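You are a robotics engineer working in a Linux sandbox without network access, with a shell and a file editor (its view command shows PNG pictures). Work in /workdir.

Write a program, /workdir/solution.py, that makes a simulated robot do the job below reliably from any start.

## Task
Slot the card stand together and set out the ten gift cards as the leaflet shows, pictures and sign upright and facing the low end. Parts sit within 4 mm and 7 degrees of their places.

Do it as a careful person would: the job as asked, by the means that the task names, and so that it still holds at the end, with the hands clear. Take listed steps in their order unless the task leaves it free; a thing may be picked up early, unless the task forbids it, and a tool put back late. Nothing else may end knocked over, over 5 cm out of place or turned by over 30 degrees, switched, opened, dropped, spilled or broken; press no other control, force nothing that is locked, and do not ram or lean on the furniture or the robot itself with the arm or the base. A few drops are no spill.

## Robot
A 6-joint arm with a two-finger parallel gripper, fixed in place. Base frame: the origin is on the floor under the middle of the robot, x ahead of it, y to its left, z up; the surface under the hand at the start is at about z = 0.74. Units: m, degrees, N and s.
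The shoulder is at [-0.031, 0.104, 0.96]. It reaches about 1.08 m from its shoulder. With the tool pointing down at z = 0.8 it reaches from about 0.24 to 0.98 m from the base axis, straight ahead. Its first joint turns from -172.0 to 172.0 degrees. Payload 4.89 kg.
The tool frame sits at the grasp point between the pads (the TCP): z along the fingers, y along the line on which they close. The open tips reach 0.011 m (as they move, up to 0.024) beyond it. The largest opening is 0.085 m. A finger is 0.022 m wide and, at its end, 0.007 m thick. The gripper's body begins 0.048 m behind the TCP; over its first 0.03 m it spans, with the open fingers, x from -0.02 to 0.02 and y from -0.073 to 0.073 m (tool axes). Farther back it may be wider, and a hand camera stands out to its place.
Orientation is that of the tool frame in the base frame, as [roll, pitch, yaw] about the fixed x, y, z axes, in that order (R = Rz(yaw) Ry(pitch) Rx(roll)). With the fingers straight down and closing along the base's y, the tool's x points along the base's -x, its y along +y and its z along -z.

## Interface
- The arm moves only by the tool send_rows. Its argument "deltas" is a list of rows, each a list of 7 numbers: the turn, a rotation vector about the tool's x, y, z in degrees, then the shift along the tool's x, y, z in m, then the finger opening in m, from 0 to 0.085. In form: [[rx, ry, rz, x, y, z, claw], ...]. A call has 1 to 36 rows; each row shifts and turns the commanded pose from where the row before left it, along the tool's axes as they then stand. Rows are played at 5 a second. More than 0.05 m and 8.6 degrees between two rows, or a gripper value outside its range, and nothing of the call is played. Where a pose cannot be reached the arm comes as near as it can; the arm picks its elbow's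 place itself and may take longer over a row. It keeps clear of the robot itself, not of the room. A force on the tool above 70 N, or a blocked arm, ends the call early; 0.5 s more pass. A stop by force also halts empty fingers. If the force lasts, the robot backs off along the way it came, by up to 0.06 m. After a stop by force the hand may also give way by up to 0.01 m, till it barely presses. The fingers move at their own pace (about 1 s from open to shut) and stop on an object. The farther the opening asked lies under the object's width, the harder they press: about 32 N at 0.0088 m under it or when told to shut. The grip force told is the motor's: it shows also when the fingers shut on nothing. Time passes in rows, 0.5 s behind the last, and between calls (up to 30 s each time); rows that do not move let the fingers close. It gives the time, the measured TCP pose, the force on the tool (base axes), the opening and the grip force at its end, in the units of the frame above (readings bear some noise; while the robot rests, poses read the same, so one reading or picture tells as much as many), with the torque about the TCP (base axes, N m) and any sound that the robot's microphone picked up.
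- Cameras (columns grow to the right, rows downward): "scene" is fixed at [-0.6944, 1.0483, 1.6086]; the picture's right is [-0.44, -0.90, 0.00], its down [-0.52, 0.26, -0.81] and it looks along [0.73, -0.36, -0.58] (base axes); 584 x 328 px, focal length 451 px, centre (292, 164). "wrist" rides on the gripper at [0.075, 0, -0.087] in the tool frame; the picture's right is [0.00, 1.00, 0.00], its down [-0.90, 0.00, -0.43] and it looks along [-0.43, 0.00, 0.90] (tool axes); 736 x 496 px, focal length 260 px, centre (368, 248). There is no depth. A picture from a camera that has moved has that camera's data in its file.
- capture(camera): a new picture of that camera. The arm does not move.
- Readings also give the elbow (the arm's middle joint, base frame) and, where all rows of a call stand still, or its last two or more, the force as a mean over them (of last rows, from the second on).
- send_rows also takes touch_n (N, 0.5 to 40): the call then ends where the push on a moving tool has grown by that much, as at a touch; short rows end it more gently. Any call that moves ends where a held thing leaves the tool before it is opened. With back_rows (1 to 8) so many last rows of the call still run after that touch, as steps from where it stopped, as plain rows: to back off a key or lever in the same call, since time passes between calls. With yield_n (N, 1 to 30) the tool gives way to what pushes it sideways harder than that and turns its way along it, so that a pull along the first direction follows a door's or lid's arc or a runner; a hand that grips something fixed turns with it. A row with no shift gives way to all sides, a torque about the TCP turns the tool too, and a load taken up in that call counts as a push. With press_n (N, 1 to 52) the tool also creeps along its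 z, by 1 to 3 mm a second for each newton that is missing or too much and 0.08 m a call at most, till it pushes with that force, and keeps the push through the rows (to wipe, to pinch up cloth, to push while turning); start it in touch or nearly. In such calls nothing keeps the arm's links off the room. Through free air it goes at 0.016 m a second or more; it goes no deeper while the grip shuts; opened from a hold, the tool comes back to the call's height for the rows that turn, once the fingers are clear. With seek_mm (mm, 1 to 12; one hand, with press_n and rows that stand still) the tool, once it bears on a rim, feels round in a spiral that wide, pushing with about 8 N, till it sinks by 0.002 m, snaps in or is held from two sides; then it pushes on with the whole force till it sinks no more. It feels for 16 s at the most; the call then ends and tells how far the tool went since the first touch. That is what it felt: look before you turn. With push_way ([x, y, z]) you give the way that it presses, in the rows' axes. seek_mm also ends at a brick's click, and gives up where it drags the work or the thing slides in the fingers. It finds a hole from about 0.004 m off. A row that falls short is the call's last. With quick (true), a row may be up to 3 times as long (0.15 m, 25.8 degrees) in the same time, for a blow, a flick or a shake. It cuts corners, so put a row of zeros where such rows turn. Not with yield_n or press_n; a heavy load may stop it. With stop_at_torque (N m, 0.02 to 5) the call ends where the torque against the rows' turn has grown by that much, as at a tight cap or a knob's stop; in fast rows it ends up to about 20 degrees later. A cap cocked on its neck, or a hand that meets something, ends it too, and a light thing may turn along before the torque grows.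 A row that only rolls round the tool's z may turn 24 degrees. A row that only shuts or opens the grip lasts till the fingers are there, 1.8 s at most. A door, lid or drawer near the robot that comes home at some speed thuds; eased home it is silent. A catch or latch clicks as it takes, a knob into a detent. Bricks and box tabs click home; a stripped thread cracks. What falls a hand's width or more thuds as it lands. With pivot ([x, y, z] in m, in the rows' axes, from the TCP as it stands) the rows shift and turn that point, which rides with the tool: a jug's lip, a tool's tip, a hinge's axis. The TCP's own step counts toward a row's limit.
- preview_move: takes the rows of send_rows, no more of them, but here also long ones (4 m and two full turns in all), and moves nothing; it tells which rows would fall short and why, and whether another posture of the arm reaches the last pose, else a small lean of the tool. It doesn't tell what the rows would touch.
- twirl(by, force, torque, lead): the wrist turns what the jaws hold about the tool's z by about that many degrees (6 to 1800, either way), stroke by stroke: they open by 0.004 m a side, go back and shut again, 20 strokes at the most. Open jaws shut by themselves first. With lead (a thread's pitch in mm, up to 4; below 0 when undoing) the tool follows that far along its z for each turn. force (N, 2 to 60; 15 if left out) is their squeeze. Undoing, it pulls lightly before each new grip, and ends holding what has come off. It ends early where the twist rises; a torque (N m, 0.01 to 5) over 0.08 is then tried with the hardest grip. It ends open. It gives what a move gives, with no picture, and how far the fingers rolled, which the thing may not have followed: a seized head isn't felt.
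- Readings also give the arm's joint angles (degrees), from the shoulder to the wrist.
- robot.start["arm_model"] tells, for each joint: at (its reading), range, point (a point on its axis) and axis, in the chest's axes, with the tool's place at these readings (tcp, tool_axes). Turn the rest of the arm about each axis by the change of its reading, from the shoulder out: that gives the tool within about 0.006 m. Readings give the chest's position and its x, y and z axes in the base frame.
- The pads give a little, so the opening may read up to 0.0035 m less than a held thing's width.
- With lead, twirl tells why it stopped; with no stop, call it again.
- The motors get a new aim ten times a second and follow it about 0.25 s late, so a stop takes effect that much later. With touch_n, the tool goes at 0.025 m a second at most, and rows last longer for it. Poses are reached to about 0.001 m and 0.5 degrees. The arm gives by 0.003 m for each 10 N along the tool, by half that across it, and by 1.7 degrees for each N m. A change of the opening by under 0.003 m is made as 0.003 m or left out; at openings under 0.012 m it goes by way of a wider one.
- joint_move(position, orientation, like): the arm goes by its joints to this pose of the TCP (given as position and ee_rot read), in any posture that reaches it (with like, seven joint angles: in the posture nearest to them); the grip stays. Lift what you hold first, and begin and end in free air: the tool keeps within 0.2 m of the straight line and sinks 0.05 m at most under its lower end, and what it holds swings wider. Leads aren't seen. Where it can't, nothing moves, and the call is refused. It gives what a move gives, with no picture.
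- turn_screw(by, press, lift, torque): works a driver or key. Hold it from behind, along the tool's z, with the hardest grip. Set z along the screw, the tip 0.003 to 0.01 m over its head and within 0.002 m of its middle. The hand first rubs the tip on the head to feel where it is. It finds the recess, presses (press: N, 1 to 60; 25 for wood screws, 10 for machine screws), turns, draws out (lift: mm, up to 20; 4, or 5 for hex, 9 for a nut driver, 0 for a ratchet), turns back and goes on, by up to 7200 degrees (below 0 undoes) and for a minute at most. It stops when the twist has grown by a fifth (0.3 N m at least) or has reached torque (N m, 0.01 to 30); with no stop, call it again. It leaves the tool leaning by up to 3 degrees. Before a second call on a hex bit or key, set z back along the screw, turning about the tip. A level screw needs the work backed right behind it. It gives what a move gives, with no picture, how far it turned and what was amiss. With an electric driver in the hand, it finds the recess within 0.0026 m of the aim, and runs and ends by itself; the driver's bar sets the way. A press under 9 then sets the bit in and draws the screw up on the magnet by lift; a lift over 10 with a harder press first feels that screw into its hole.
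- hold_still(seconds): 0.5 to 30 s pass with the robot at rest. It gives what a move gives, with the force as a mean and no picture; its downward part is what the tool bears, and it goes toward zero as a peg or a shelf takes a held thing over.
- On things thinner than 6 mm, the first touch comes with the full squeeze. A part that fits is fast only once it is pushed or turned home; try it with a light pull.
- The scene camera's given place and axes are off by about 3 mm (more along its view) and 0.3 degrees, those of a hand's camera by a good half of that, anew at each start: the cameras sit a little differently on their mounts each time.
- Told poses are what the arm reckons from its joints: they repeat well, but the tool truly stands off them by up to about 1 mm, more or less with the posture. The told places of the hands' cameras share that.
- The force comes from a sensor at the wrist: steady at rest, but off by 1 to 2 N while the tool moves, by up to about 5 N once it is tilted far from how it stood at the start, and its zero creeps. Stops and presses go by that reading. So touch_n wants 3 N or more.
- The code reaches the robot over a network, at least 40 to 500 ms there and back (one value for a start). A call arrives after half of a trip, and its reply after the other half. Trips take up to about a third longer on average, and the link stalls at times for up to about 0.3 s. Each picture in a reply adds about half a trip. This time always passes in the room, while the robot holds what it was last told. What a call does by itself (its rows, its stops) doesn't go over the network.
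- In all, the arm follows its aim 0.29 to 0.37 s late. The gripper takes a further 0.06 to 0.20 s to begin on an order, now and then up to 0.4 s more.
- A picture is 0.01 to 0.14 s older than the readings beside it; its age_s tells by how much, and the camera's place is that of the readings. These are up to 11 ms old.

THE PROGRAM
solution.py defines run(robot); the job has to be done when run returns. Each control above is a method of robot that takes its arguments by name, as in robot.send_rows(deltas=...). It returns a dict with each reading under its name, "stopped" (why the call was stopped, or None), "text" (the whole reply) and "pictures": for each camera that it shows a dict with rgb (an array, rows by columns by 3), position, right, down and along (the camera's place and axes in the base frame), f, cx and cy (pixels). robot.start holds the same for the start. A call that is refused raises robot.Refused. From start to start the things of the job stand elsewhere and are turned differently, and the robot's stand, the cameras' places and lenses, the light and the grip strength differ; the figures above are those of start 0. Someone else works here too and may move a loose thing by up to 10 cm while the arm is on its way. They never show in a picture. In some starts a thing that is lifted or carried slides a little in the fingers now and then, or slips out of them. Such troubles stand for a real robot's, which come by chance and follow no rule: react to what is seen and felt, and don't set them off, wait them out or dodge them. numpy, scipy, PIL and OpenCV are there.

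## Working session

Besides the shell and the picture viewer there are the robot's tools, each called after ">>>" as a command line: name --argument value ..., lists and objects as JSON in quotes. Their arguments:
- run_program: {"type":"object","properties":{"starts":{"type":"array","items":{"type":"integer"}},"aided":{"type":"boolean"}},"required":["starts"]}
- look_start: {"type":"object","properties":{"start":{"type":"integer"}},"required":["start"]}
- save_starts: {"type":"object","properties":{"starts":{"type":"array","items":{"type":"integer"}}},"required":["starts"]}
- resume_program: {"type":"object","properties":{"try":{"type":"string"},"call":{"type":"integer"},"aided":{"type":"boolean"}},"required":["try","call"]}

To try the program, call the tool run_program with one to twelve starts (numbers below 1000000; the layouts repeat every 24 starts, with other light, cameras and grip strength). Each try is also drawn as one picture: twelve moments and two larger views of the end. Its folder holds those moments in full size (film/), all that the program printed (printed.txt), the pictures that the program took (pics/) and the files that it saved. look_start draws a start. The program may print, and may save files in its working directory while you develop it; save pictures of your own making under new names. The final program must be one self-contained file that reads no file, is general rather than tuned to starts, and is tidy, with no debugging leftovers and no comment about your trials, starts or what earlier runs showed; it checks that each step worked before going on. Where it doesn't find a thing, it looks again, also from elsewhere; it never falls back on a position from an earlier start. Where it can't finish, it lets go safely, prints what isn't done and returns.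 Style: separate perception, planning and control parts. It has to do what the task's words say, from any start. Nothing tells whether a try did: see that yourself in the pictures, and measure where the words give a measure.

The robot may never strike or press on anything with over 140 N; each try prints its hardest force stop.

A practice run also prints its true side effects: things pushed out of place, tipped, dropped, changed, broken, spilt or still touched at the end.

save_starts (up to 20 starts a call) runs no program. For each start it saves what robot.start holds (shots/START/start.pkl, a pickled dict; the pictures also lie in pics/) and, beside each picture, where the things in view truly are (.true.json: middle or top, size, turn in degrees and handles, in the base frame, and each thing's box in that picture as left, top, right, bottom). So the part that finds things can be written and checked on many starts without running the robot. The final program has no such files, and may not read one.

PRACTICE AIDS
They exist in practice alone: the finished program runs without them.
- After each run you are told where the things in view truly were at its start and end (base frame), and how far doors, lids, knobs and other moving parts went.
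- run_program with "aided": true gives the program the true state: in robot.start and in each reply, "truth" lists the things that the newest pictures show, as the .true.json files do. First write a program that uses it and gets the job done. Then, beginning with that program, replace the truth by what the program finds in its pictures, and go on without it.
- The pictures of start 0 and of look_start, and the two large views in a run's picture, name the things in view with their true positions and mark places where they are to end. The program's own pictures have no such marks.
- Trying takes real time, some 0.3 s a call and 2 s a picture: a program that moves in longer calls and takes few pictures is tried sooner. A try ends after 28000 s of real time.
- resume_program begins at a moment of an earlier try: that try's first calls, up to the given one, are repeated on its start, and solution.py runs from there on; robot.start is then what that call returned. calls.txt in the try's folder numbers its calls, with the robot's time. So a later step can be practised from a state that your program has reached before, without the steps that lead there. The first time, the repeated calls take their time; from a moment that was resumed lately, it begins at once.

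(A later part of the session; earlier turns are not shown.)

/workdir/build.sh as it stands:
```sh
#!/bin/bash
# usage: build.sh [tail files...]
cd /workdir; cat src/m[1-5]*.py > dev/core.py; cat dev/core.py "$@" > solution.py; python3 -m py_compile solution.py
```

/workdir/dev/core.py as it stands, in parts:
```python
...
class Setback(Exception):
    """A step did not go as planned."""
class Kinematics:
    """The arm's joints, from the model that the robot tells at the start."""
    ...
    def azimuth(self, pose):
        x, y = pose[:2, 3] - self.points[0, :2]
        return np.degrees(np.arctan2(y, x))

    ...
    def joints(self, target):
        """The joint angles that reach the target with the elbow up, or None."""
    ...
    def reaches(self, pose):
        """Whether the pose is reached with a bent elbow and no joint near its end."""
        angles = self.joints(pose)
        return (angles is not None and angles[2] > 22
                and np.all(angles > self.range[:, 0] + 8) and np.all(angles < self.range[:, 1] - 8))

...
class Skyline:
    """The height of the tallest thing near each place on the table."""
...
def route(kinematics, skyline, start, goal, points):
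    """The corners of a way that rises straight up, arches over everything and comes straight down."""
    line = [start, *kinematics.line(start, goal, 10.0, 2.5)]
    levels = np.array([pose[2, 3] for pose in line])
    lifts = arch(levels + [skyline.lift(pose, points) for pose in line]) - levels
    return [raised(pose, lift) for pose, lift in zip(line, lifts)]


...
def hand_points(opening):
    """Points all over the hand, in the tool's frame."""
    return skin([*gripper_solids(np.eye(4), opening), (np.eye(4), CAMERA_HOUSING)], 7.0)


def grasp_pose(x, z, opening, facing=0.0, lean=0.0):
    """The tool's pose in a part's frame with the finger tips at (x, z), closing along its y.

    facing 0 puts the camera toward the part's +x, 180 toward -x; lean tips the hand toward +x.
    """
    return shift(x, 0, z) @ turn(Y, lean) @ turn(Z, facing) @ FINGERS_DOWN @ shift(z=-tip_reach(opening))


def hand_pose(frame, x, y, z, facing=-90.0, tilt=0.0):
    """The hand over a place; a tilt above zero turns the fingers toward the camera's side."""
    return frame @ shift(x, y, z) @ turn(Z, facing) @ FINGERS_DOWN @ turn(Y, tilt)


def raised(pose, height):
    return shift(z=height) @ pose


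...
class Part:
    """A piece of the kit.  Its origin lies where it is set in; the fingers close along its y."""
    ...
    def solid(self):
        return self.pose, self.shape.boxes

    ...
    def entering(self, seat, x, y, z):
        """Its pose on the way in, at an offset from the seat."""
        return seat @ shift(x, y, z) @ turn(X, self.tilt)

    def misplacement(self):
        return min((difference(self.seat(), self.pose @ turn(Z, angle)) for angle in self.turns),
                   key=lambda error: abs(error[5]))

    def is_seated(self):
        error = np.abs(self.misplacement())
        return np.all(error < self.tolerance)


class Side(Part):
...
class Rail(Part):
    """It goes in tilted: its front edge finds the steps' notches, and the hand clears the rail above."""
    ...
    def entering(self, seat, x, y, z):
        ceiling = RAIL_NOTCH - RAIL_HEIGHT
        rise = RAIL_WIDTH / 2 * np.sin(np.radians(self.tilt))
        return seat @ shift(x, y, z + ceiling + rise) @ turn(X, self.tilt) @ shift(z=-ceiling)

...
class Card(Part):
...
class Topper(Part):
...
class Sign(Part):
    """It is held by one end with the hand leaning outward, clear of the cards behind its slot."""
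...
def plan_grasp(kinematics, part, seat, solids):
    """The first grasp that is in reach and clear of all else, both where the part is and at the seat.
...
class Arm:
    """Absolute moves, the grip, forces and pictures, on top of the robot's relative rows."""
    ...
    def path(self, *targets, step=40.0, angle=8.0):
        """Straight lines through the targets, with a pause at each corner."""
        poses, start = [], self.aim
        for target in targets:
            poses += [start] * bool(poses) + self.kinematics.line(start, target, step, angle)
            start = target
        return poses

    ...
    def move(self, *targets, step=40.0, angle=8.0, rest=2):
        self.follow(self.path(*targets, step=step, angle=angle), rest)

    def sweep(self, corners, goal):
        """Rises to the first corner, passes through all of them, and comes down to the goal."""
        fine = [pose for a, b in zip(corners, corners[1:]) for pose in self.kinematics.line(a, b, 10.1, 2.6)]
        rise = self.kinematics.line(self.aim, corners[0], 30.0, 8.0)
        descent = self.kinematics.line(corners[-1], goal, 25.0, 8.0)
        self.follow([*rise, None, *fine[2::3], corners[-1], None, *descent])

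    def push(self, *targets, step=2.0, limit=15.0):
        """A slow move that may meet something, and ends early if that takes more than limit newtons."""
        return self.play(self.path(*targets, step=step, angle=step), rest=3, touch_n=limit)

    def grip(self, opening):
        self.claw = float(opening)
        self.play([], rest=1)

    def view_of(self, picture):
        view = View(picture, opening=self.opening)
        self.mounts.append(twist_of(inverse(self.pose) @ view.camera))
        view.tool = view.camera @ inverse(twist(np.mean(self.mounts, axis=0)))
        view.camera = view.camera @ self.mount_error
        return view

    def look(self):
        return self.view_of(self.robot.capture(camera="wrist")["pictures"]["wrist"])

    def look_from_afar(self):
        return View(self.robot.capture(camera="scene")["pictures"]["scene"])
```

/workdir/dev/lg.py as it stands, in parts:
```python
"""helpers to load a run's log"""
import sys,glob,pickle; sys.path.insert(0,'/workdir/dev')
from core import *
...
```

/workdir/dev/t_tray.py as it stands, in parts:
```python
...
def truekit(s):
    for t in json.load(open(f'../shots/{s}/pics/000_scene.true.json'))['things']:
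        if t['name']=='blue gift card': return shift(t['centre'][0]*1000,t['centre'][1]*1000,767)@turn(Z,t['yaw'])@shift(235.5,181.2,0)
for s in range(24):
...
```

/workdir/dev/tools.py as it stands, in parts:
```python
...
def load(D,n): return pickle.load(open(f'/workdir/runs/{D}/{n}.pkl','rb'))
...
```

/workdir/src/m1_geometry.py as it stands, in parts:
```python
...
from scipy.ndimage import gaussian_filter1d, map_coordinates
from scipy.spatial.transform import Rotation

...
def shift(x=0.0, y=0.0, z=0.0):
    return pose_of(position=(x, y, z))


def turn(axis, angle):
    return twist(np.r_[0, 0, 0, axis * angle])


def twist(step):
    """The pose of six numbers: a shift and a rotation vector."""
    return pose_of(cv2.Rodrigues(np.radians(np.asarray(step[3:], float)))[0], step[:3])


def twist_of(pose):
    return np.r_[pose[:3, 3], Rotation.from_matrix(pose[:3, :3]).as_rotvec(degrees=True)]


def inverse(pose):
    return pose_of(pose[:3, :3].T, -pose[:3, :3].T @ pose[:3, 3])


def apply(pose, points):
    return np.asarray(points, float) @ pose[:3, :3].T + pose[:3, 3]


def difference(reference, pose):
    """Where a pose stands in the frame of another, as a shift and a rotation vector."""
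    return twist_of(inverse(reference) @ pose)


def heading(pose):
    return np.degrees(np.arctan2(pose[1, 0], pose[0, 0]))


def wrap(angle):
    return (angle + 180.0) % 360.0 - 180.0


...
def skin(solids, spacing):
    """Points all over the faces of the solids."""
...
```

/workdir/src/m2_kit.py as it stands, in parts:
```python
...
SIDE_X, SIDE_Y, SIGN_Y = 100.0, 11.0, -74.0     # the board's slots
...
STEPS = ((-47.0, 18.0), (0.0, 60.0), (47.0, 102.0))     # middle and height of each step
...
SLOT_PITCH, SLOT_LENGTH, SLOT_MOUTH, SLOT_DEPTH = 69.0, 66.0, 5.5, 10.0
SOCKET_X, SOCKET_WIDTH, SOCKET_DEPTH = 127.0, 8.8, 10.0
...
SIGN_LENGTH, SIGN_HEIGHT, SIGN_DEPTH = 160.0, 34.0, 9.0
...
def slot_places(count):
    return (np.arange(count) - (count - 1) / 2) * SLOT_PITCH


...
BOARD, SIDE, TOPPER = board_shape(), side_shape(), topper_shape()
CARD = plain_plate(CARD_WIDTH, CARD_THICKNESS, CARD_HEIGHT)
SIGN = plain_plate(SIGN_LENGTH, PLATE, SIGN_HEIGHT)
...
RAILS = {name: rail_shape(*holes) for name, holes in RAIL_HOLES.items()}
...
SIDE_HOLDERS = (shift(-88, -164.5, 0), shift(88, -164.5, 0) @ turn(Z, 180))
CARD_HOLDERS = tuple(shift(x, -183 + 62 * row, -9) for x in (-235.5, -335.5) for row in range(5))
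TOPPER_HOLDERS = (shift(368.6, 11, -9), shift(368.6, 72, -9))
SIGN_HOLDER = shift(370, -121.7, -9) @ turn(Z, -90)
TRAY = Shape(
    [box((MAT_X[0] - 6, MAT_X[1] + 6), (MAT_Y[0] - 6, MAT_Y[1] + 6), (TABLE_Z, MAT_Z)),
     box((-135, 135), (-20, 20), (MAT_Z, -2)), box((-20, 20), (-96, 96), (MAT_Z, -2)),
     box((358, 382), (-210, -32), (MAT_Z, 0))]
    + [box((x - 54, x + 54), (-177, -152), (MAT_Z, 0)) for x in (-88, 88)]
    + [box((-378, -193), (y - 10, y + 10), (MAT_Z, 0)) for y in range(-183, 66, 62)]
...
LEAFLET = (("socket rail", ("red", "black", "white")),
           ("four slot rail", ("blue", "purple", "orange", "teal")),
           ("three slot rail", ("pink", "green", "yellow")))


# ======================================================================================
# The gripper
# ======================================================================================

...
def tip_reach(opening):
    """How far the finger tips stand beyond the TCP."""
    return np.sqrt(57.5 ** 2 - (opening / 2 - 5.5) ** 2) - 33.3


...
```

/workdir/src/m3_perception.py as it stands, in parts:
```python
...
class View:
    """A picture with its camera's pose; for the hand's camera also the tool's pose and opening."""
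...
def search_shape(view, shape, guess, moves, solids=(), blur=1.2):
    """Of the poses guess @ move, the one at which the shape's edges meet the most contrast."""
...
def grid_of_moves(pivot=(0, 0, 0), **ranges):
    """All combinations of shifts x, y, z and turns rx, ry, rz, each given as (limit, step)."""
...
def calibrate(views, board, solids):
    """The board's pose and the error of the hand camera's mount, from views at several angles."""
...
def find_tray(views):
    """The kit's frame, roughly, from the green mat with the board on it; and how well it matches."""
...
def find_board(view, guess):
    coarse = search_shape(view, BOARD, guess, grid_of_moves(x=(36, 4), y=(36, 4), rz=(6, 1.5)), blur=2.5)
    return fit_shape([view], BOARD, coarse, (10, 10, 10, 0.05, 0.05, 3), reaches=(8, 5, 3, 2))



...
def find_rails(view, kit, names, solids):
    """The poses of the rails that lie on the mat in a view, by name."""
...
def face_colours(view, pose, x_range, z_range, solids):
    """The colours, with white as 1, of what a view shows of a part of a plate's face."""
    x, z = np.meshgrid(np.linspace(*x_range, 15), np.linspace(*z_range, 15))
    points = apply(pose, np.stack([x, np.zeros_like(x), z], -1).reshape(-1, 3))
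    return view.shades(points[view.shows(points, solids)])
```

```bash
cd /workdir && python3 - <<'E'
p='/workdir/src/m2_kit.py'; s=open(p).read()
s=s.replace('''           ("three slot rail", ("pink", "green", "yellow")))
''','''           ("three slot rail", ("pink", "green", "yellow")))
COLOURS = {"red": (0.63, 0.25, 0.23), "black": (0.19, 0.19, 0.19), "white": (0.72, 0.72, 0.71),
           "blue": (0.38, 0.51, 0.69), "purple": (0.49, 0.38, 0.61), "orange": (0.76, 0.48, 0.25),
           "teal": (0.27, 0.60, 0.60), "pink": (0.77, 0.57, 0.62), "green": (0.42, 0.53, 0.38),
           "yellow": (0.81, 0.71, 0.31)}
''').replace("for x in (-235.5, -335.5)","for x in (-235, -335)")
open(p,'w').write(s)
p='/workdir/src/m3_perception.py'; s=open(p).read()
s=s.rstrip('\n')+'''


def name_cards(view, poses, solids):
    """The colour's name of each card that stands at one of the poses, and the worst mismatch."""
    costs = []
    for pose in poses:
        others = [(other, CARD.boxes) for other in poses if other is not pose]
        shades = face_colours(view, pose, (-26, 26), (74, 84), [*solids, *others])
        if not len(shades):
            return None, np.inf
        ratio = np.log((np.median(shades, axis=0) + 0.1) / (np.array(list(COLOURS.values())) + 0.1))
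        brightness = ratio.mean(1)
        costs.append(np.hypot(np.linalg.norm(ratio - brightness[:, None], axis=1), 0.3 * brightness))
    cards, colours = linear_sum_assignment(np.square(costs))
    return [list(COLOURS)[i] for i in colours], np.array(costs)[cards, colours].max()


'''
open(p,'w').write(s)
p='/workdir/src/m1_geometry.py'; s=open(p).read()
s=s.replace("from scipy.spatial","from scipy.optimize import linear_sum_assignment\nfrom scipy.spatial")
open(p,'w').write(s)
E
cat > src/m6_job.py <<'E'
# ======================================================================================
# The job
# ======================================================================================

class Builder:
    """Takes the parts one by one to their seats, looking before and after each step."""

    def __init__(self, robot):
        self.arm = Arm(robot)
        self.first_views = [View(robot.start["pictures"]["scene"]), self.arm.view_of(robot.start["pictures"]["wrist"])]
        self.kit, self.board, self.parts = None, None, []
        self.held, self.grip = None, None       # the part in the hand, and its pose in the tool's frame

    def solids(self, *without):
        known = [part for part in (self.board, *self.parts) if part.pose is not None and part not in without]
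        return [(self.kit, TRAY.boxes), *(part.solid() for part in known)]

    def travel(self, goal):
        points = hand_points(self.arm.claw)
        if self.held:
            points = np.concatenate([points, skin([(self.grip, self.held.shape.boxes)], 7.0)])
        skyline = Skyline(self.kit, self.solids(self.held))
        self.arm.sweep(route(self.arm.kinematics, skyline, self.arm.aim, goal, points), goal)

    def look_from(self, *place):
        self.travel(hand_pose(self.kit, *place))
        return self.arm.look()

    def fit(self, part, views, spread, **options):
        return fit_shape(views, part.shape, part.pose, spread, self.solids(part), **options)

    # ---------------------------------------------------------------------------- taking stock

    def find_kit(self):
        self.kit, score = find_tray(self.first_views)
        self.board = Part("base", BOARD, self.kit)
        self.arm.claw = 85.0
        self.arm.move(hand_pose(self.kit, 0, -30, 260))
        views = [self.arm.look()]
        self.kit = self.board.pose = find_board(views[0], self.kit).pose
        for place in ((-30, 0, 150, 0, 0), (0, 30, 130, -90, 20), (0, 20, 160, -90, -12), (30, 0, 150, 180, 0)):
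            self.arm.move(hand_pose(self.kit, *place))
            views.append(self.arm.look())
        sides = [(self.kit @ holder, SIDE.boxes) for holder in SIDE_HOLDERS]
        fit, self.arm.mount_error = calibrate(views, self.kit, sides)
        self.kit = self.board.pose = fit.pose

    def list_parts(self):
        """The parts in the leaflet's order, each with its seat."""
        sides = [Side(f"{name} side", SIDE, self.kit @ holder, [self.board], shift(x, SIDE_Y) @ turn(Z, 90))
                 for name, holder, x in zip(("left", "right"), SIDE_HOLDERS, (-SIDE_X, SIDE_X))]
        rails, cards = [], []
        for (name, colours), (middle, height) in zip(LEAFLET, STEPS[::-1]):
            rails.append(Rail(name, RAILS[name], None, [self.board, *sides], (middle, 0, height)))
            cards += [Card(f"{colour} card", CARD, None, [rails[-1]], shift(x, 0, -SLOT_DEPTH))
                      for colour, x in zip(colours, slot_places(len(colours)))]
        toppers = [Topper(f"{name} butterfly", TOPPER, self.kit @ holder, [rails[0]], shift(x, 0, -SOCKET_DEPTH))
                   for name, holder, x in zip(("left", "right"), TOPPER_HOLDERS, (-SOCKET_X, SOCKET_X))]
        sign = Sign("sign", SIGN, self.kit @ SIGN_HOLDER, [self.board], shift(0, SIGN_Y, -SIGN_DEPTH))
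        self.parts = [*sides, *rails, *cards, *toppers, sign]

    def survey_cards(self):
        view = self.look_from(-285, -200, 200, -90, -15)
        poses = [self.kit @ holder for holder in CARD_HOLDERS]
        for i, pose in enumerate(poses):
            solids = self.solids() + [(other, CARD.boxes) for other in poses if other is not pose]
            leaning = search_shape(view, CARD, pose, grid_of_moves(rx=(5, 1)), solids)
            poses[i] = fit_shape([view], CARD, pose, Card.play, solids, start=leaning, reaches=(3, 2, 2)).pose
        names, mismatch = name_cards(view, poses, self.solids())
        note('cards', names, mismatch)
        for name, pose in zip(names, poses):
            next(part for part in self.parts if part.name == f"{name} card").pose = pose

    def survey_rails(self):
        loose = [part for part in self.parts if isinstance(part, Rail) and not part.done]
        for part in loose:
            part.pose = None
        for place in ((250, -30, 190), (60, -120, 200), (250, -60, 200, 0), (-60, -120, 220)):
            missing = {part.name: part for part in loose if part.pose is None}
            if not missing:
                break
            view = self.look_from(*place)
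            for name, pose in find_rails(view, self.kit, missing, self.solids()).items():
                missing[name].pose = pose

    def inspect(self, parts, *places):
        views = [self.look_from(*place) for place in places]
        for part in (self.board, *parts):
            fit = self.fit(part, views, (0.5, 0.5, 0.5, 0.05, 0.05, 0.1) if part is self.board else (1, 1, 2, 4, 1, 1))
            part.pose = fit.pose
            if part is not self.board:
                note('inspect', part.name, part.misplacement(), fit.support, part.is_seated())

    # ---------------------------------------------------------------------------- moving a part

    def locate(self, part, view, spread):
        fit = self.fit(part, [view], spread)
        if fit.support < 0.65:
            start = search_shape(view, part.shape, part.pose, grid_of_moves(rx=(12, 1), y=(1, 0.5)), self.solids(part))
            fit = max(fit, self.fit(part, [view], spread, start=start), key=lambda f: f.support)
        if fit.support < 0.5:
            raise Setback(f"the {part.name} is not where it was")
        part.pose = fit.pose

    def pick(self, part):
        arm = self.arm
        for _ in range(3):
            part.pose, grasp, arm.claw = plan_grasp(arm.kinematics, part, part.seat(), self.solids(part))
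            planned = part.pose @ grasp
            self.travel(part.pose @ shift(z=part.hover) @ grasp)
            self.locate(part, arm.look(), part.play)
            if np.linalg.norm(difference(planned, part.pose @ grasp)[:3]) < 8:
                break
        note('grasp', twist_of(grasp), arm.claw)
        if arm.push(part.pose @ shift(z=part.hover - 4) @ grasp, part.pose @ grasp, step=5, limit=6):
            arm.move(raised(arm.aim, part.hover), step=10)
            raise Setback(f"the fingers met something at the {part.name}")
        arm.grip(0)
        note('gripped', arm.opening, arm.squeeze, arm.force)
        if abs(arm.opening - part.width) > 1.5:
            raise Setback(f"the fingers did not close on the {part.name}")
        off = difference(inverse(grasp), inverse(arm.pose) @ part.pose)
        self.held, self.grip = part, inverse(grasp) @ twist(off * (1, 0, 1, 0, 1, 0))
        arm.move(arm.aim @ self.grip @ shift(z=part.rim + 10) @ inverse(self.grip), step=5)
        self.check_grip(arm.look())

    def check_grip(self, view):
        """Measures anew how the held part sits between the fingers."""
        part = self.held
        part.pose = view.tool @ self.grip
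        pivot = apply(inverse(self.grip), (0, 0, tip_reach(part.width) - 8))
        fit = self.fit(part, [view], (0.5, 0.4, 0.3, 0.3, 0.3, 0.3), pivot=pivot)
        part.pose, self.grip = fit.pose, inverse(view.tool) @ fit.pose
        note_truth(self, part, view)

    def carry(self, part):
        self.travel(part.entering(part.seat(), 0, 0, part.rim + 10) @ inverse(self.grip))
        view = self.arm.look()
        self.check_grip(view)
        before = part.bearers[0].pose
        part.bearers[0].pose = self.fit(part.bearers[0], [view], (0.7, 0.7, 0.4, 0.1, 0.1, 0.1)).pose
        for side in part.bearers[1:]:
            side.pose = part.bearers[0].pose @ inverse(before) @ side.pose
            side.pose = self.fit(side, [view], (0.2, 0.15, 0.1, 0.2, 0.03, 0.05)).pose

    def insert(self, part):
        """Lowers the held part by short steps; where it is blocked, lifts it and tries a little aside."""
        arm, seat = self.arm, part.seat()

        def at(x, y, z):
            return part.entering(seat, x, y, z) @ inverse(self.grip)

        def feel(*poses):
            arm.push(*poses)
            error = difference(part.entering(seat, 0, 0, 0), arm.pose @ self.grip)
            note(f'   feel {ncall()}', error, 'aim', difference(part.entering(seat, 0, 0, 0), arm.aim @ self.grip)[:3], 'F', seat[:3, :3].T @ (arm.force - unloaded), 'T', seat[:3, :3].T @ arm.torque)
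            return error[2], (arm.force - unloaded)[2] > 2.5

        level, last = part.rim, (0, 0)
        arm.move(at(0, part.hook, level + 3), step=4, rest=3)
        unloaded = arm.force.copy()
        for x, y in part.offsets:
            depth = level - 2.5 - part.hook
            way = [at(*last, level + 2), at(x, y + part.hook, level + 2), at(x, y + part.hook, depth)]
            if part.hook:
                way += [at(x, y - part.hook, depth), at(x, y, depth - 1)]
            height, pressed = feel(*way)
            while not pressed and depth > -6:
                depth -= 2.5
                height, pressed = feel(at(x, y, depth))
            level, last = height, (x, y)
            if level < 1.2:
                break
        arm.push(at(*last, level))
        return level

    def release(self, part):
        arm = self.arm
        part.pose = arm.pose @ self.grip
        arm.grip(part.width + 2 * part.release)
        self.held = None
        arm.move(arm.aim @ self.grip @ shift(z=part.hover) @ inverse(self.grip), step=8)
        view = arm.look()
        if isinstance(part, Rail):
            part.pose = part.seat()
            self.locate(part, view, (1, 1, 3, 5, 2, 0.5))
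        else:
            part.pose = part.seat()
            self.locate(part, view, part.play)
        note('released', part.name, part.misplacement(), part.is_seated())
        note_truth(self, part, view)

    def set_in(self, part):
        for _ in range(4):
            note(f'== {part.name} call {ncall()}')
            try:
                if part.pose is None:
                    self.survey_rails()
                self.pick(part)
                self.carry(part)
                self.insert(part)
                self.release(part)
                if part.is_seated():
                    part.done = True
                    return
            except Setback as setback:
                print(setback)
                if self.held or not isinstance(part, Rail):
                    raise
                part.pose = None
        raise Setback(f"the {part.name} does not sit")

    def build(self):
        if self.kit is None:
            self.find_kit()
            self.list_parts()
            self.survey_cards()
            self.survey_rails()
        for part in self.parts:
            if part.done:
                continue
            checkpoint(self)
            self.set_in(part)
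            if part is self.parts[1]:
                self.arm.claw = 85.0
                self.inspect(self.parts[:2], (-100, 70, 140), (100, 70, 140))
        self.arm.claw = 40.0
        self.inspect(self.parts, (0, -90, 200, -90, -25))


def run(robot):
    builder = make_builder(robot)
    try:
        builder.build()
    except Setback as setback:
        print("STOP", setback)
        builder.arm.look(); builder.arm.look_from_afar()
E
cat > dev/hooks.py <<'E'


# ---- development hooks (not part of the final program) ----
import pickle as _pk, time as _time, base64 as _b64
np.set_printoptions(precision=2, suppress=True, linewidth=200)
_LOG = {'views': [], 'fits': [], 'calls': [], 'checkpoints': {}, 'truths': []}
_BASE = [0]
_OUT = open('notes.txt', 'w')
def note(*a): print(*a, file=_OUT, flush=True)
_print = print
def print(*a, **k):
    _print(*a, **k)
    if not k: _print('PRINT', *a, file=_OUT, flush=True)
def _shape_name(shape):
    for k, v in list(globals().items()):
        if v is shape: return k
    for k, v in RAILS.items():
        if v is shape: return k
    return '?'
_view_init = View.__init__
def _vi(self, picture, *a, **k):
    _view_init(self, picture, *a, **k)
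    self.index = len(_LOG['views']); self.call = ncall(); self.truth = _LOG.get('truth'); _LOG['views'].append(self)
    cv2.imwrite(f'v{self.index:03d}.png', self.rgb[..., ::-1])
View.__init__ = _vi
_fit_shape = fit_shape
def fit_shape(views, shape, guess, spread, solids=(), **k):
    f = _fit_shape(views, shape, guess, spread, solids, **k)
    _LOG['fits'].append(dict(views=[v.index for v in views], shape=_shape_name(shape), guess=guess, spread=spread, solids=list(solids), k=k, pose=f.pose, support=f.support))
    note(f"      fit#{len(_LOG['fits'])-1} {_shape_name(shape)} v{[v.index for v in views]} d={difference(guess, f.pose)} sup={f.support:.2f} {f.groups}")
    return f
class _Spy:
    def __init__(s, r): s.r = r; s.start = r.start; s.Refused = r.Refused
    def __getattr__(s, name):
        def call(**k):
            out = getattr(s.r, name)(**k)
            _LOG['calls'].append((name, k, {a: b for a, b in out.items() if a not in ('pictures', 'truth')}))
            heard = [l for l in out.get('text', '').split('\n') if 'sound' in l or 'heard' in l]
            if out.get('stopped') or heard: note('   CALL', ncall(), 'stopped:', out.get('stopped'), heard)
            if out.get('truth'): _LOG['truth'] = out['truth']
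            return out
        return call
def ncall(): return _BASE[0] + len(_LOG['calls'])
def note_truth(b, part, view):
    t = _LOG.get('truth') or []
    key = {'side': 'side', 'card': part.name.split()[0], 'sign': 'sign'}.get(part.name.split()[-1], part.name)
    bx = part.shape.boxes; mid = apply(part.pose, (bx[:, 0].min(0) + bx[:, 1].max(0)) / 2)
    for t in (t['things'] if isinstance(t, dict) else t):
        d = part.pose[:3, :3].T @ (np.array(t['centre']) * 1000 - mid)
        if key in t['name'] and (key != 'side' or np.linalg.norm(d) < 80):
            note('      truth-belief', d, 'yaw', round(float(wrap(t['yaw'] - heading(part.pose))), 1), 'tilt', t['tilt'], 'believed', round(float(np.degrees(np.arccos(min(1, part.pose[2, 2])))), 1))
def checkpoint(b):
    plain = lambda o: {k: v for k, v in o.__dict__.items() if k not in ('robot', 'kinematics', 'shape', 'bearers', 'place')}
    _LOG['checkpoints'][ncall()] = dict(kit=b.kit, arm=plain(b.arm), kin=b.arm.kinematics.__dict__, board=b.board.pose, parts=[plain(p) for p in b.parts], call=ncall())
    _LOG['checkpoints'][ncall()] = _pk.loads(_pk.dumps(_LOG['checkpoints'][ncall()]))
def make_builder(robot):
    if not globals().get('RESUME'): return Builder(robot)
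    c = _pk.loads(_b64.b64decode(RESUME)); _BASE[0] = c['call']
    b = Builder.__new__(Builder); b.arm = Arm.__new__(Arm); b.arm.__dict__.update(c['arm']); b.arm.robot = robot
    b.arm.kinematics = Kinematics.__new__(Kinematics); b.arm.kinematics.__dict__.update(c['kin'])
    b.kit = c['kit']; b.board = Part('base', BOARD, c['board']); b.held = b.grip = None; b.list_parts()
    for p, d in zip(b.parts, c['parts']): p.__dict__.update(d)
    return b
_run = run
def run(robot):
    t0 = _time.time()
    try: _run(_Spy(robot))
    finally:
        _LOG['views'] = [{k: v for k, v in view.__dict__.items() if k in ('camera', 'focal', 'centre', 'tool', 'opening', 'index', 'call', 'truth')} for view in _LOG['views']]
        _pk.dump(_LOG, open('log.pkl', 'wb'))
        print('calls', ncall(), 'views', len(_LOG['views']), 'real', round(_time.time() - t0))
E
cat > dev/resume.py <<'E'
"""resume.py RUN CALL: builds a solution that goes on from that checkpoint"""
import sys,glob,pickle,base64,subprocess
D=glob.glob(f'/workdir/runs/{int(sys.argv[1]):03d}_*')[0]; L=pickle.load(open(D+'/log.pkl','rb'))
print(D,list(L['checkpoints']))
open('/workdir/dev/resume_state.py','w').write('\nRESUME = %r\n'%base64.b64encode(pickle.dumps(L['checkpoints'][int(sys.argv[2])])))
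subprocess.run('./build.sh src/m6_job.py dev/hooks.py dev/resume_state.py '+' '.join(sys.argv[3:]),shell=True,cwd='/workdir')
E
./build.sh src/m6_job.py dev/hooks.py; cat > dev/t_plan.py <<'E'
import sys; sys.path.insert(0,'/workdir/dev')
from lg import *
import json,time
exec(open('/workdir/src/m6_job.py').read())
def truekit(s):
    for t in json.load(open(f'/workdir/shots/{s}/pics/000_scene.true.json'))['things']:
        if t['name']=='blue gift card': return shift(t['centre'][0]*1000,t['centre'][1]*1000,767)@turn(Z,t['yaw'])@shift(235.5,181.2,0)
names='blue green white red orange teal black purple pink yellow'.split()
for s in map(int,sys.argv[1:]):
    d=pickle.load(open(f'/workdir/shots/{s}/start.pkl','rb')); kin=Kinematics(d)
    b=Builder.__new__(Builder); b.kit=truekit(s); b.board=Part('base',BOARD,b.kit); b.list_parts()
    for p in b.parts:
        if isinstance(p,Card): p.pose=b.kit@CARD_HOLDERS[names.index(p.name.split()[0])]@turn(X,-4)
        if isinstance(p,Rail):
            t=[t for t in json.load(open(f'/workdir/shots/{s}/pics/000_scene.true.json'))['things'] if t['name']==p.name][0]
            p.pose=shift(*np.array(t['centre'])*1000)@shift(z=10)@turn(Z,t['yaw'])
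    out=[]; t0=time.time()
    for p in b.parts:
        try:
            pose,g,o=plan_grasp(kin,p,p.seat(),b.solids(p))
            tip=apply(g,(0,0,tip_reach(p.width))); lean=np.degrees(np.arctan2(-g[0,2],-g[2,2]))
            out.append(f"{p.name[:3]}:{tip[0]:.0f},{tip[2]:.0f},f{abs(heading(g)):.0f},l{lean:.0f},o{o:.0f}")
        except Setback as e: out.append(p.name+' FAIL')
        p.pose=p.seat()@turn(X,-3 if isinstance(p,Card) else 0)
    print(s,round(time.time()-t0,1),' '.join(out))
    print('   views',[kin.reaches(hand_pose(b.kit,*a)) for a in ((-285,-200,200,-90,-15),(250,-30,190),(60,-120,200),(250,-60,200,0),(-60,-120,220),(0,-90,200,-90,-25),(-100,70,140),(-30,0,150,0,0),(0,30,130,-90,20),(30,0,150,180,0))])
E
python3 dev/t_plan.py 0 3 4 6 16 17 18 19 22
```

```text
0 1.3 lef:-3,36,f180,l-0,o24 rig:-3,36,f180,l-0,o24 soc:0,-12,f0,l-0,o38 fou:0,-6,f0,l-0,o38 thr:0,-6,f0,l-0,o38 red:0,73,f0,l-0,o20 bla:0,73,f0,l-0,o20 whi:0,73,f0,l-0,o20 blu:0,73,f0,l-0,o20 pur:0,73,f0,l-0,o20 ora:0,77,f180,l15,o20 tea:0,73,f0,l-0,o20 pin:0,77,f0,l15,o20 gre:0,73,f0,l-0,o20 yellow card FAIL lef:0,67,f0,l-0,o24 rig:0,67,f0,l-0,o24 sig:-70,24,f0,l-50,o24
   views [np.True_, np.True_, np.True_, np.True_, np.True_, np.True_, np.True_, np.True_, np.True_, np.True_]
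3 2.3 lef:-3,36,f180,l-0,o24 rig:-3,36,f180,l-0,o24 soc:0,-12,f0,l-0,o38 fou:0,-6,f0,l-0,o38 thr:0,-6,f0,l-0,o38 red:0,73,f0,l25,o20 bla:0,73,f0,l15,o20 whi:0,73,f0,l-0,o20 blu:0,73,f0,l-0,o20 pur:0,77,f0,l15,o20 orange card FAIL tea:0,73,f0,l-0,o20 pink card FAIL gre:0,73,f0,l-0,o20 yellow card FAIL left butterfly FAIL rig:0,67,f0,l-0,o24 sig:70,24,f180,l50,o24
   views [np.True_, np.True_, np.True_, np.True_, np.True_, np.True_, np.True_, np.True_, np.False_, np.True_]
4 2.0 lef:-3,36,f180,l-0,o24 rig:-3,36,f180,l-0,o24 soc:0,-12,f0,l-0,o38 fou:20,-6,f0,l-0,o38 thr:0,-6,f0,l-0,o38 red:0,73,f0,l-0,o20 bla:0,73,f0,l-0,o20 whi:0,73,f0,l-0,o20 blu:0,73,f0,l-0,o20 pur:0,77,f0,l15,o20 ora:0,77,f180,l15,o20 tea:0,73,f0,l-0,o20 pink card FAIL gre:0,73,f0,l-0,o20 yellow card FAIL lef:0,67,f0,l-0,o24 rig:0,67,f0,l-0,o24 sig:-70,24,f0,l-50,o24
   views [np.True_, np.True_, np.True_, np.True_, np.True_, np.True_, np.True_, np.True_, np.True_, np.True_]
6 1.1 lef:-3,36,f180,l-0,o24 rig:-3,36,f180,l-0,o24 soc:0,-12,f0,l-0,o38 fou:0,-6,f0,l-0,o38 thr:0,-6,f0,l-0,o38 red:0,73,f0,l-0,o20 bla:0,73,f0,l-0,o20 whi:0,73,f0,l-0,o20 blu:0,73,f0,l-0,o20 pur:0,73,f0,l-0,o20 ora:0,73,f0,l-0,o20 tea:0,73,f0,l-0,o20 pin:0,77,f0,l15,o20 gre:0,73,f0,l-0,o20 yellow card FAIL lef:0,67,f0,l-0,o24 rig:0,67,f0,l-0,o24 sig:70,24,f180,l50,o24
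   views [np.True_, np.True_, np.True_, np.True_, np.True_, np.True_, np.True_, np.True_, np.True_, np.True_]
16 0.7 lef:-3,36,f180,l-0,o24 rig:-3,36,f180,l-0,o24 soc:0,-12,f0,l-0,o38 fou:0,-6,f0,l-0,o38 thr:0,-6,f0,l-0,o38 red:0,73,f0,l-0,o20 bla:0,73,f0,l-0,o20 whi:0,73,f0,l-0,o20 blu:0,73,f0,l-0,o20 pur:0,73,f0,l-0,o20 ora:0,73,f0,l-0,o20 tea:0,73,f0,l-0,o20 pin:0,73,f0,l-0,o20 gre:0,73,f0,l-0,o20 yel:0,77,f0,l15,o20 lef:0,67,f0,l-0,o24 rig:0,67,f0,l-0,o24 sig:-70,24,f0,l-50,o24
   views [np.True_, np.True_, np.True_, np.True_, np.True_, np.True_, np.True_, np.True_, np.True_, np.True_]
17 1.3 lef:-3,36,f180,l-0,o24 rig:-3,36,f180,l-0,o24 soc:0,-12,f0,l-0,o38 fou:0,-6,f0,l-0,o38 thr:0,-6,f0,l-0,o38 red:0,73,f0,l-0,o20 bla:0,73,f0,l-0,o20 whi:0,73,f0,l-0,o20 blu:0,73,f0,l-0,o20 pur:0,73,f0,l-0,o20 ora:0,77,f180,l15,o20 tea:0,73,f0,l-0,o20 pin:0,77,f0,l15,o20 gre:0,73,f0,l-0,o20 yellow card FAIL lef:0,67,f0,l-0,o24 rig:0,67,f0,l-0,o24 sig:-70,24,f0,l-50,o24
   views [np.True_, np.True_, np.True_, np.True_, np.True_, np.True_, np.True_, np.True_, np.True_, np.True_]
18 2.2 lef:-3,36,f180,l-0,o24 rig:-3,36,f180,l-0,o24 soc:0,-12,f0,l-0,o38 fou:0,-6,f0,l-0,o38 thr:0,-6,f0,l-0,o38 red:0,73,f0,l15,o20 bla:0,73,f0,l-0,o20 whi:0,73,f0,l-0,o20 blu:0,73,f0,l-0,o20 pur:0,77,f0,l15,o20 orange card FAIL tea:0,73,f0,l-0,o20 pink card FAIL gre:0,73,f0,l-0,o20 yellow card FAIL left butterfly FAIL rig:0,67,f0,l-0,o24 sig:-70,24,f0,l-50,o24
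   views [np.True_, np.True_, np.True_, np.True_, np.True_, np.True_, np.True_, np.True_, np.True_, np.True_]
19 0.7 lef:-3,36,f180,l-0,o24 rig:-3,36,f180,l-0,o24 soc:0,-12,f0,l-0,o38 fou:0,-6,f0,l-0,o38 thr:0,-6,f0,l-0,o38 red:0,73,f0,l-0,o20 bla:0,73,f0,l-0,o20 whi:0,73,f0,l-0,o20 blu:0,73,f0,l-0,o20 pur:0,73,f0,l-0,o20 ora:0,73,f0,l-0,o20 tea:0,73,f0,l-0,o20 pin:0,73,f0,l-0,o20 gre:0,73,f0,l-0,o20 yel:0,77,f0,l15,o20 lef:0,67,f0,l-0,o24 rig:0,67,f0,l-0,o24 sig:-70,24,f0,l-50,o24
   views [np.True_, np.True_, np.True_, np.True_, np.True_, np.True_, np.True_, np.True_, np.True_, np.True_]
22 0.6 lef:-3,36,f180,l-0,o24 rig:-3,36,f180,l-0,o24 soc:0,-12,f0,l-0,o38 fou:0,-6,f0,l-0,o38 thr:0,-6,f0,l-0,o38 red:0,73,f0,l-0,o20 bla:0,73,f0,l-0,o20 whi:0,73,f0,l-0,o20 blu:0,73,f0,l-0,o20 pur:0,73,f0,l-0,o20 ora:0,73,f0,l-0,o20 tea:0,73,f0,l-0,o20 pin:0,73,f0,l-0,o20 gre:0,73,f0,l-0,o20 yel:0,77,f0,l15,o20 lef:0,67,f0,l-0,o24 rig:0,67,f0,l-0,o24 sig:-70,24,f0,l-50,o24
   views [np.True_, np.True_, np.True_, np.True_, np.True_, np.True_, np.True_, np.True_, np.True_, np.True_]
```

```bash
cd /workdir && cat > /tmp/r.py <<'E'
import sys; sys.argv=['x']
exec(open('/workdir/dev/t_plan.py').read())
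for s in (3,18,4,6):
    d=pickle.load(open(f'/workdir/shots/{s}/start.pkl','rb')); kin=Kinematics(d); kit=truekit(s)
    print(s,twist_of(kit)[[0,1,5]],kin.points[0],kin.points[1])
    for n,h in (('yellow',9),('pink',8),('orange',4)):
        p=kit@CARD_HOLDERS[h]; print(' ',n,p[:2,3],'r',np.linalg.norm(p[:2,3]-kin.points[0,:2]).round(),'az',kin.azimuth(p).round())
        for lean in (0,25,35,45,55,65):
            o=[]
            for f in (0,180):
              for up in (0,20,100):
                j=kin.joints(raised(p@grasp_pose(0,73,2.2,f,lean),up)); o.append(None if j is None else (int(j[2]),int(j[5])))
            print('    ',lean,o)
    p=kit@shift(-127,58,102)
    print(' topper',[kin.joints(raised(p@grasp_pose(0,67,6,0,l),u)) for l in (0,15) for u in (0,30,100)])
E
python3 /tmp/r.py
```

```text
3 [470.65 653.6  -45.  ] [ 60.   -0.1 960.1] [-40.7  94.3 960.1]
  yellow [279.73 936.45] r 962.0 az 77.0
     0 [None, None, None, None, None, None]
     25 [(19, -71), (17, -71), None, (19, 108), (17, 108), None]
     35 [(31, -72), (30, -72), (23, -72), (31, 107), (30, 107), (23, 107)]
     45 [(38, -72), (38, -72), (33, -72), (38, 107), (38, 107), (33, 107)]
     55 [(43, -72), (42, -72), (40, -72), (43, 108), (43, 108), (40, 108)]
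     65 [(44, -69), (44, -69), (44, -69), (44, 110), (45, 110), (44, 110)]
  pink [235.89 892.61] r 910.0 az 79.0
     0 [(13, -64), (7, -64), None, (13, 115), (8, 115), None]
     25 [(47, -69), (46, -69), (39, -69), (47, 110), (46, 110), (39, 110)]
     35 [(53, -70), (53, -70), (48, -70), (53, 109), (53, 109), (48, 109)]
     45 [(58, -71), (58, -71), (55, -71), (58, 108), (58, 108), (55, 108)]
     55 [(61, -70), (61, -70), (59, -70), (61, 109), (61, 109), (59, 109)]
     65 [(62, -67), (63, -67), (62, -67), (62, 112), (63, 112), (62, 112)]
  orange [350.44 865.74] r 913.0 az 71.0
     0 [(8, -71), None, None, (9, 108), None, None]
     25 [(40, -77), (39, -77), (31, -77), (40, 102), (39, 102), (31, 102)]
     35 [(46, -79), (45, -79), (40, -79), (46, 100), (45, 100), (40, 100)]
     45 [(50, -81), (50, -81), (46, -81), (50, 98), (50, 98), (46, 98)]
     55 [(53, -83), (53, -83), (50, -83), (53, 96), (53, 96), (51, 96)]
     65 [(55, -84), (55, -84), (54, -84), (55, 95), (55, 95), (54, 95)]
 topper [array([ 56.32,  58.38,  28.8 ,  87.17,  90.02, -78.69]), array([ 56.32,  59.12,  22.99,  82.1 ,  90.02, -78.69]), None, array([ 51.69,  53.23,  40.36,  95.37,  75.13, -83.09]), array([ 51.69,  53.14,  36.13,  91.04,  75.13, -83.09]), array([ 51.69,  55.5 ,  21.35,  78.62,  75.13, -83.09])]
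18 [293.65 688.6  -45.  ] [ 60.   -0.1 960.3] [-74.8  29.6 960.3]
  yellow [102.73 971.45] r 972.0 az 87.0
     0 [None, None, None, None, None, None]
     25 [(25, -58), (23, -58), (7, -58), (25, 121), (23, 121), (8, 121)]
     35 [(37, -58), (36, -58), (31, -58), (37, 121), (37, 121), (31, 121)]
     45 [(45, -57), (45, -57), (41, -57), (45, 122), (45, 122), (41, 122)]
     55 [(49, -54), (49, -54), (48, -54), (49, 125), (49, 125), (48, 125)]
     65 [(49, -48), (49, -48), (50, -48), (49, 131), (50, 131), (50, 131)]
  pink [ 58.89 927.61] r 928.0 az 90.0
     0 [None, None, None, None, None, None]
     25 [(47, -56), (46, -56), (40, -56), (47, 123), (46, 123), (40, 123)]
     35 [(55, -56), (54, -56), (50, -56), (55, 123), (55, 123), (51, 123)]
     45 [(61, -55), (61, -55), (58, -55), (61, 124), (61, 124), (58, 124)]
     55 [(64, -52), (64, -52), (63, -52), (64, 127), (64, 127), (63, 127)]
     65 [(64, -45), (64, -45), (65, -45), (64, 134), (64, 134), (65, 134)]
  orange [173.44 900.74] r 908.0 az 83.0
     0 [(15, -60), (11, -60), None, (15, 119), (11, 119), None]
     25 [(50, -65), (49, -65), (43, -65), (50, 114), (49, 114), (43, 114)]
     35 [(57, -66), (56, -66), (52, -66), (57, 114), (56, 114), (52, 114)]
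     45 [(62, -65), (61, -65), (58, -65), (62, 114), (61, 114), (59, 114)]
     55 [(65, -64), (65, -64), (63, -64), (65, 115), (65, 115), (63, 115)]
     65 [(65, -59), (66, -59), (66, -59), (65, 120), (66, 120), (66, 120)]
 topper [array([ 68.11,  52.56,  39.86,  92.4 ,  89.98, -66.91]), array([ 68.11,  52.62,  35.35,  87.93,  89.98, -66.91]), array([ 68.11,  55.68,  19.2 ,  74.85,  89.98, -66.91]), array([ 63.56,  46.56,  53.41, 104.81,  75.78, -70.86]), array([ 63.56,  45.84,  50.28, 100.96,  75.78, -70.86]), array([ 63.56,  45.53,  40.6 ,  90.98,  75.78, -70.86])]
4 [694.2 329.5 -90. ] [ 60.    0.  959.8] [ 71.1 137.6 959.8]
  yellow [759.2 664.5] r 965.0 az 44.0
     0 [None, None, None, None, None, None]
     25 [(30, -57), (29, -57), (18, -57), (30, 122), (28, 122), (18, 122)]
     35 [(41, -57), (41, -57), (35, -57), (41, 122), (41, 122), (35, 122)]
     45 [(48, -56), (48, -56), (45, -56), (48, 123), (48, 123), (45, 123)]
     55 [(52, -53), (52, -53), (51, -53), (52, 126), (52, 126), (51, 126)]
     65 [(52, -46), (53, -46), (53, -46), (52, 133), (53, 133), (53, 133)]
  pink [697.2 664.5] r 921.0 az 46.0
     0 [None, None, None, None, None, None]
     25 [(50, -55), (49, -55), (43, -55), (49, 124), (49, 124), (43, 124)]
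     35 [(58, -55), (57, -55), (53, -55), (58, 124), (57, 124), (53, 124)]
     45 [(63, -54), (63, -54), (61, -54), (63, 125), (63, 125), (61, 125)]
     55 [(67, -50), (67, -50), (66, -50), (67, 129), (67, 129), (66, 129)]
     65 [(66, -44), (67, -44), (68, -44), (66, 135), (67, 135), (67, 135)]
  orange [759.2 564.5] r 899.0 az 39.0
     0 [(23, -59), (20, -59), None, (23, 120), (20, 120), None]
     25 [(53, -64), (52, -64), (47, -64), (53, 115), (52, 115), (47, 115)]
     35 [(60, -64), (59, -64), (55, -64), (60, 115), (59, 115), (55, 115)]
     45 [(65, -64), (65, -64), (62, -64), (65, 115), (64, 115), (62, 115)]
     55 [(68, -62), (68, -62), (67, -62), (68, 117), (68, 117), (66, 117)]
     65 [(68, -57), (69, -57), (69, -57), (68, 122), (69, 122), (69, 122)]
 topper [array([ 24.11,  50.32,  43.93,  94.29,  90.03, -65.83]), array([ 24.11,  50.05,  40.04,  90.13,  90.02, -65.83]), array([ 24.11,  51.82,  26.46,  78.33,  90.02, -65.83]), array([ 19.54,  44.5 ,  57.11, 106.77,  75.92, -69.76]), array([ 19.53,  43.73,  54.  , 102.88,  75.91, -69.77]), array([ 19.53,  43.09,  44.87,  93.12,  75.9 , -69.77])]
6 [364.65 617.6  -45.  ] [ 60.1   0.  960. ] [-65.2  57.8 960. ]
  yellow [173.73 900.45] r 908.0 az 83.0
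     0 [(15, -60), (11, -60), None, (15, 119), (12, 119), None]
     25 [(50, -65), (49, -65), (43, -65), (50, 114), (49, 114), (43, 114)]
     35 [(57, -66), (56, -66), (52, -66), (57, 114), (56, 114), (52, 113)]
     45 [(62, -65), (61, -65), (58, -65), (62, 114), (61, 114), (59, 114)]
     55 [(65, -64), (65, -64), (63, -64), (65, 115), (65, 115), (63, 115)]
     65 [(65, -59), (66, -59), (66, -59), (65, 120), (66, 120), (66, 120)]
  pink [129.89 856.61] r 859.0 az 85.0
     0 [(42, -58), (41, -58), (31, -58), (42, 121), (41, 121), (32, 121)]
     25 [(65, -63), (64, -63), (59, -63), (65, 116), (64, 116), (59, 116)]
     35 [(71, -64), (70, -64), (67, -64), (71, 115), (70, 115), (67, 115)]
     45 [(75, -63), (75, -63), (72, -63), (75, 116), (75, 116), (73, 116)]
     55 [(78, -62), (78, -62), (77, -62), (78, 117), (78, 117), (77, 117)]
     65 [(79, -57), (79, -57), (79, -57), (79, 122), (79, 122), (79, 122)]
  orange [244.44 829.74] r 850.0 az 77.0
     0 [(46, -66), (44, -66), (36, -66), (46, 113), (44, 113), (36, 113)]
     25 [(64, -72), (63, -72), (58, -72), (64, 107), (63, 107), (58, 107)]
     35 [(69, -74), (68, -74), (64, -74), (69, 105), (68, 105), (64, 105)]
     45 [(73, -75), (72, -75), (69, -75), (73, 104), (72, 104), (69, 104)]
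     55 [(75, -75), (75, -75), (73, -75), (75, 104), (75, 104), (73, 104)]
     65 [(76, -75), (76, -75), (76, -75), (76, 104), (77, 104), (76, 104)]
 topper [array([ 61.38,  43.53,  56.15,  99.67,  90.01, -73.61]), array([ 61.39,  42.95,  52.74,  95.66,  90.01, -73.6 ]), array([ 61.39,  42.77,  42.82,  85.57,  90.01, -73.6 ]), array([ 56.38,  39.79,  64.78, 107.58,  75.32, -78.22]), array([ 56.39,  38.79,  62.  , 103.79,  75.32, -78.22]), array([ 56.38,  37.65,  53.6 ,  94.25,  75.31, -78.23])]
```

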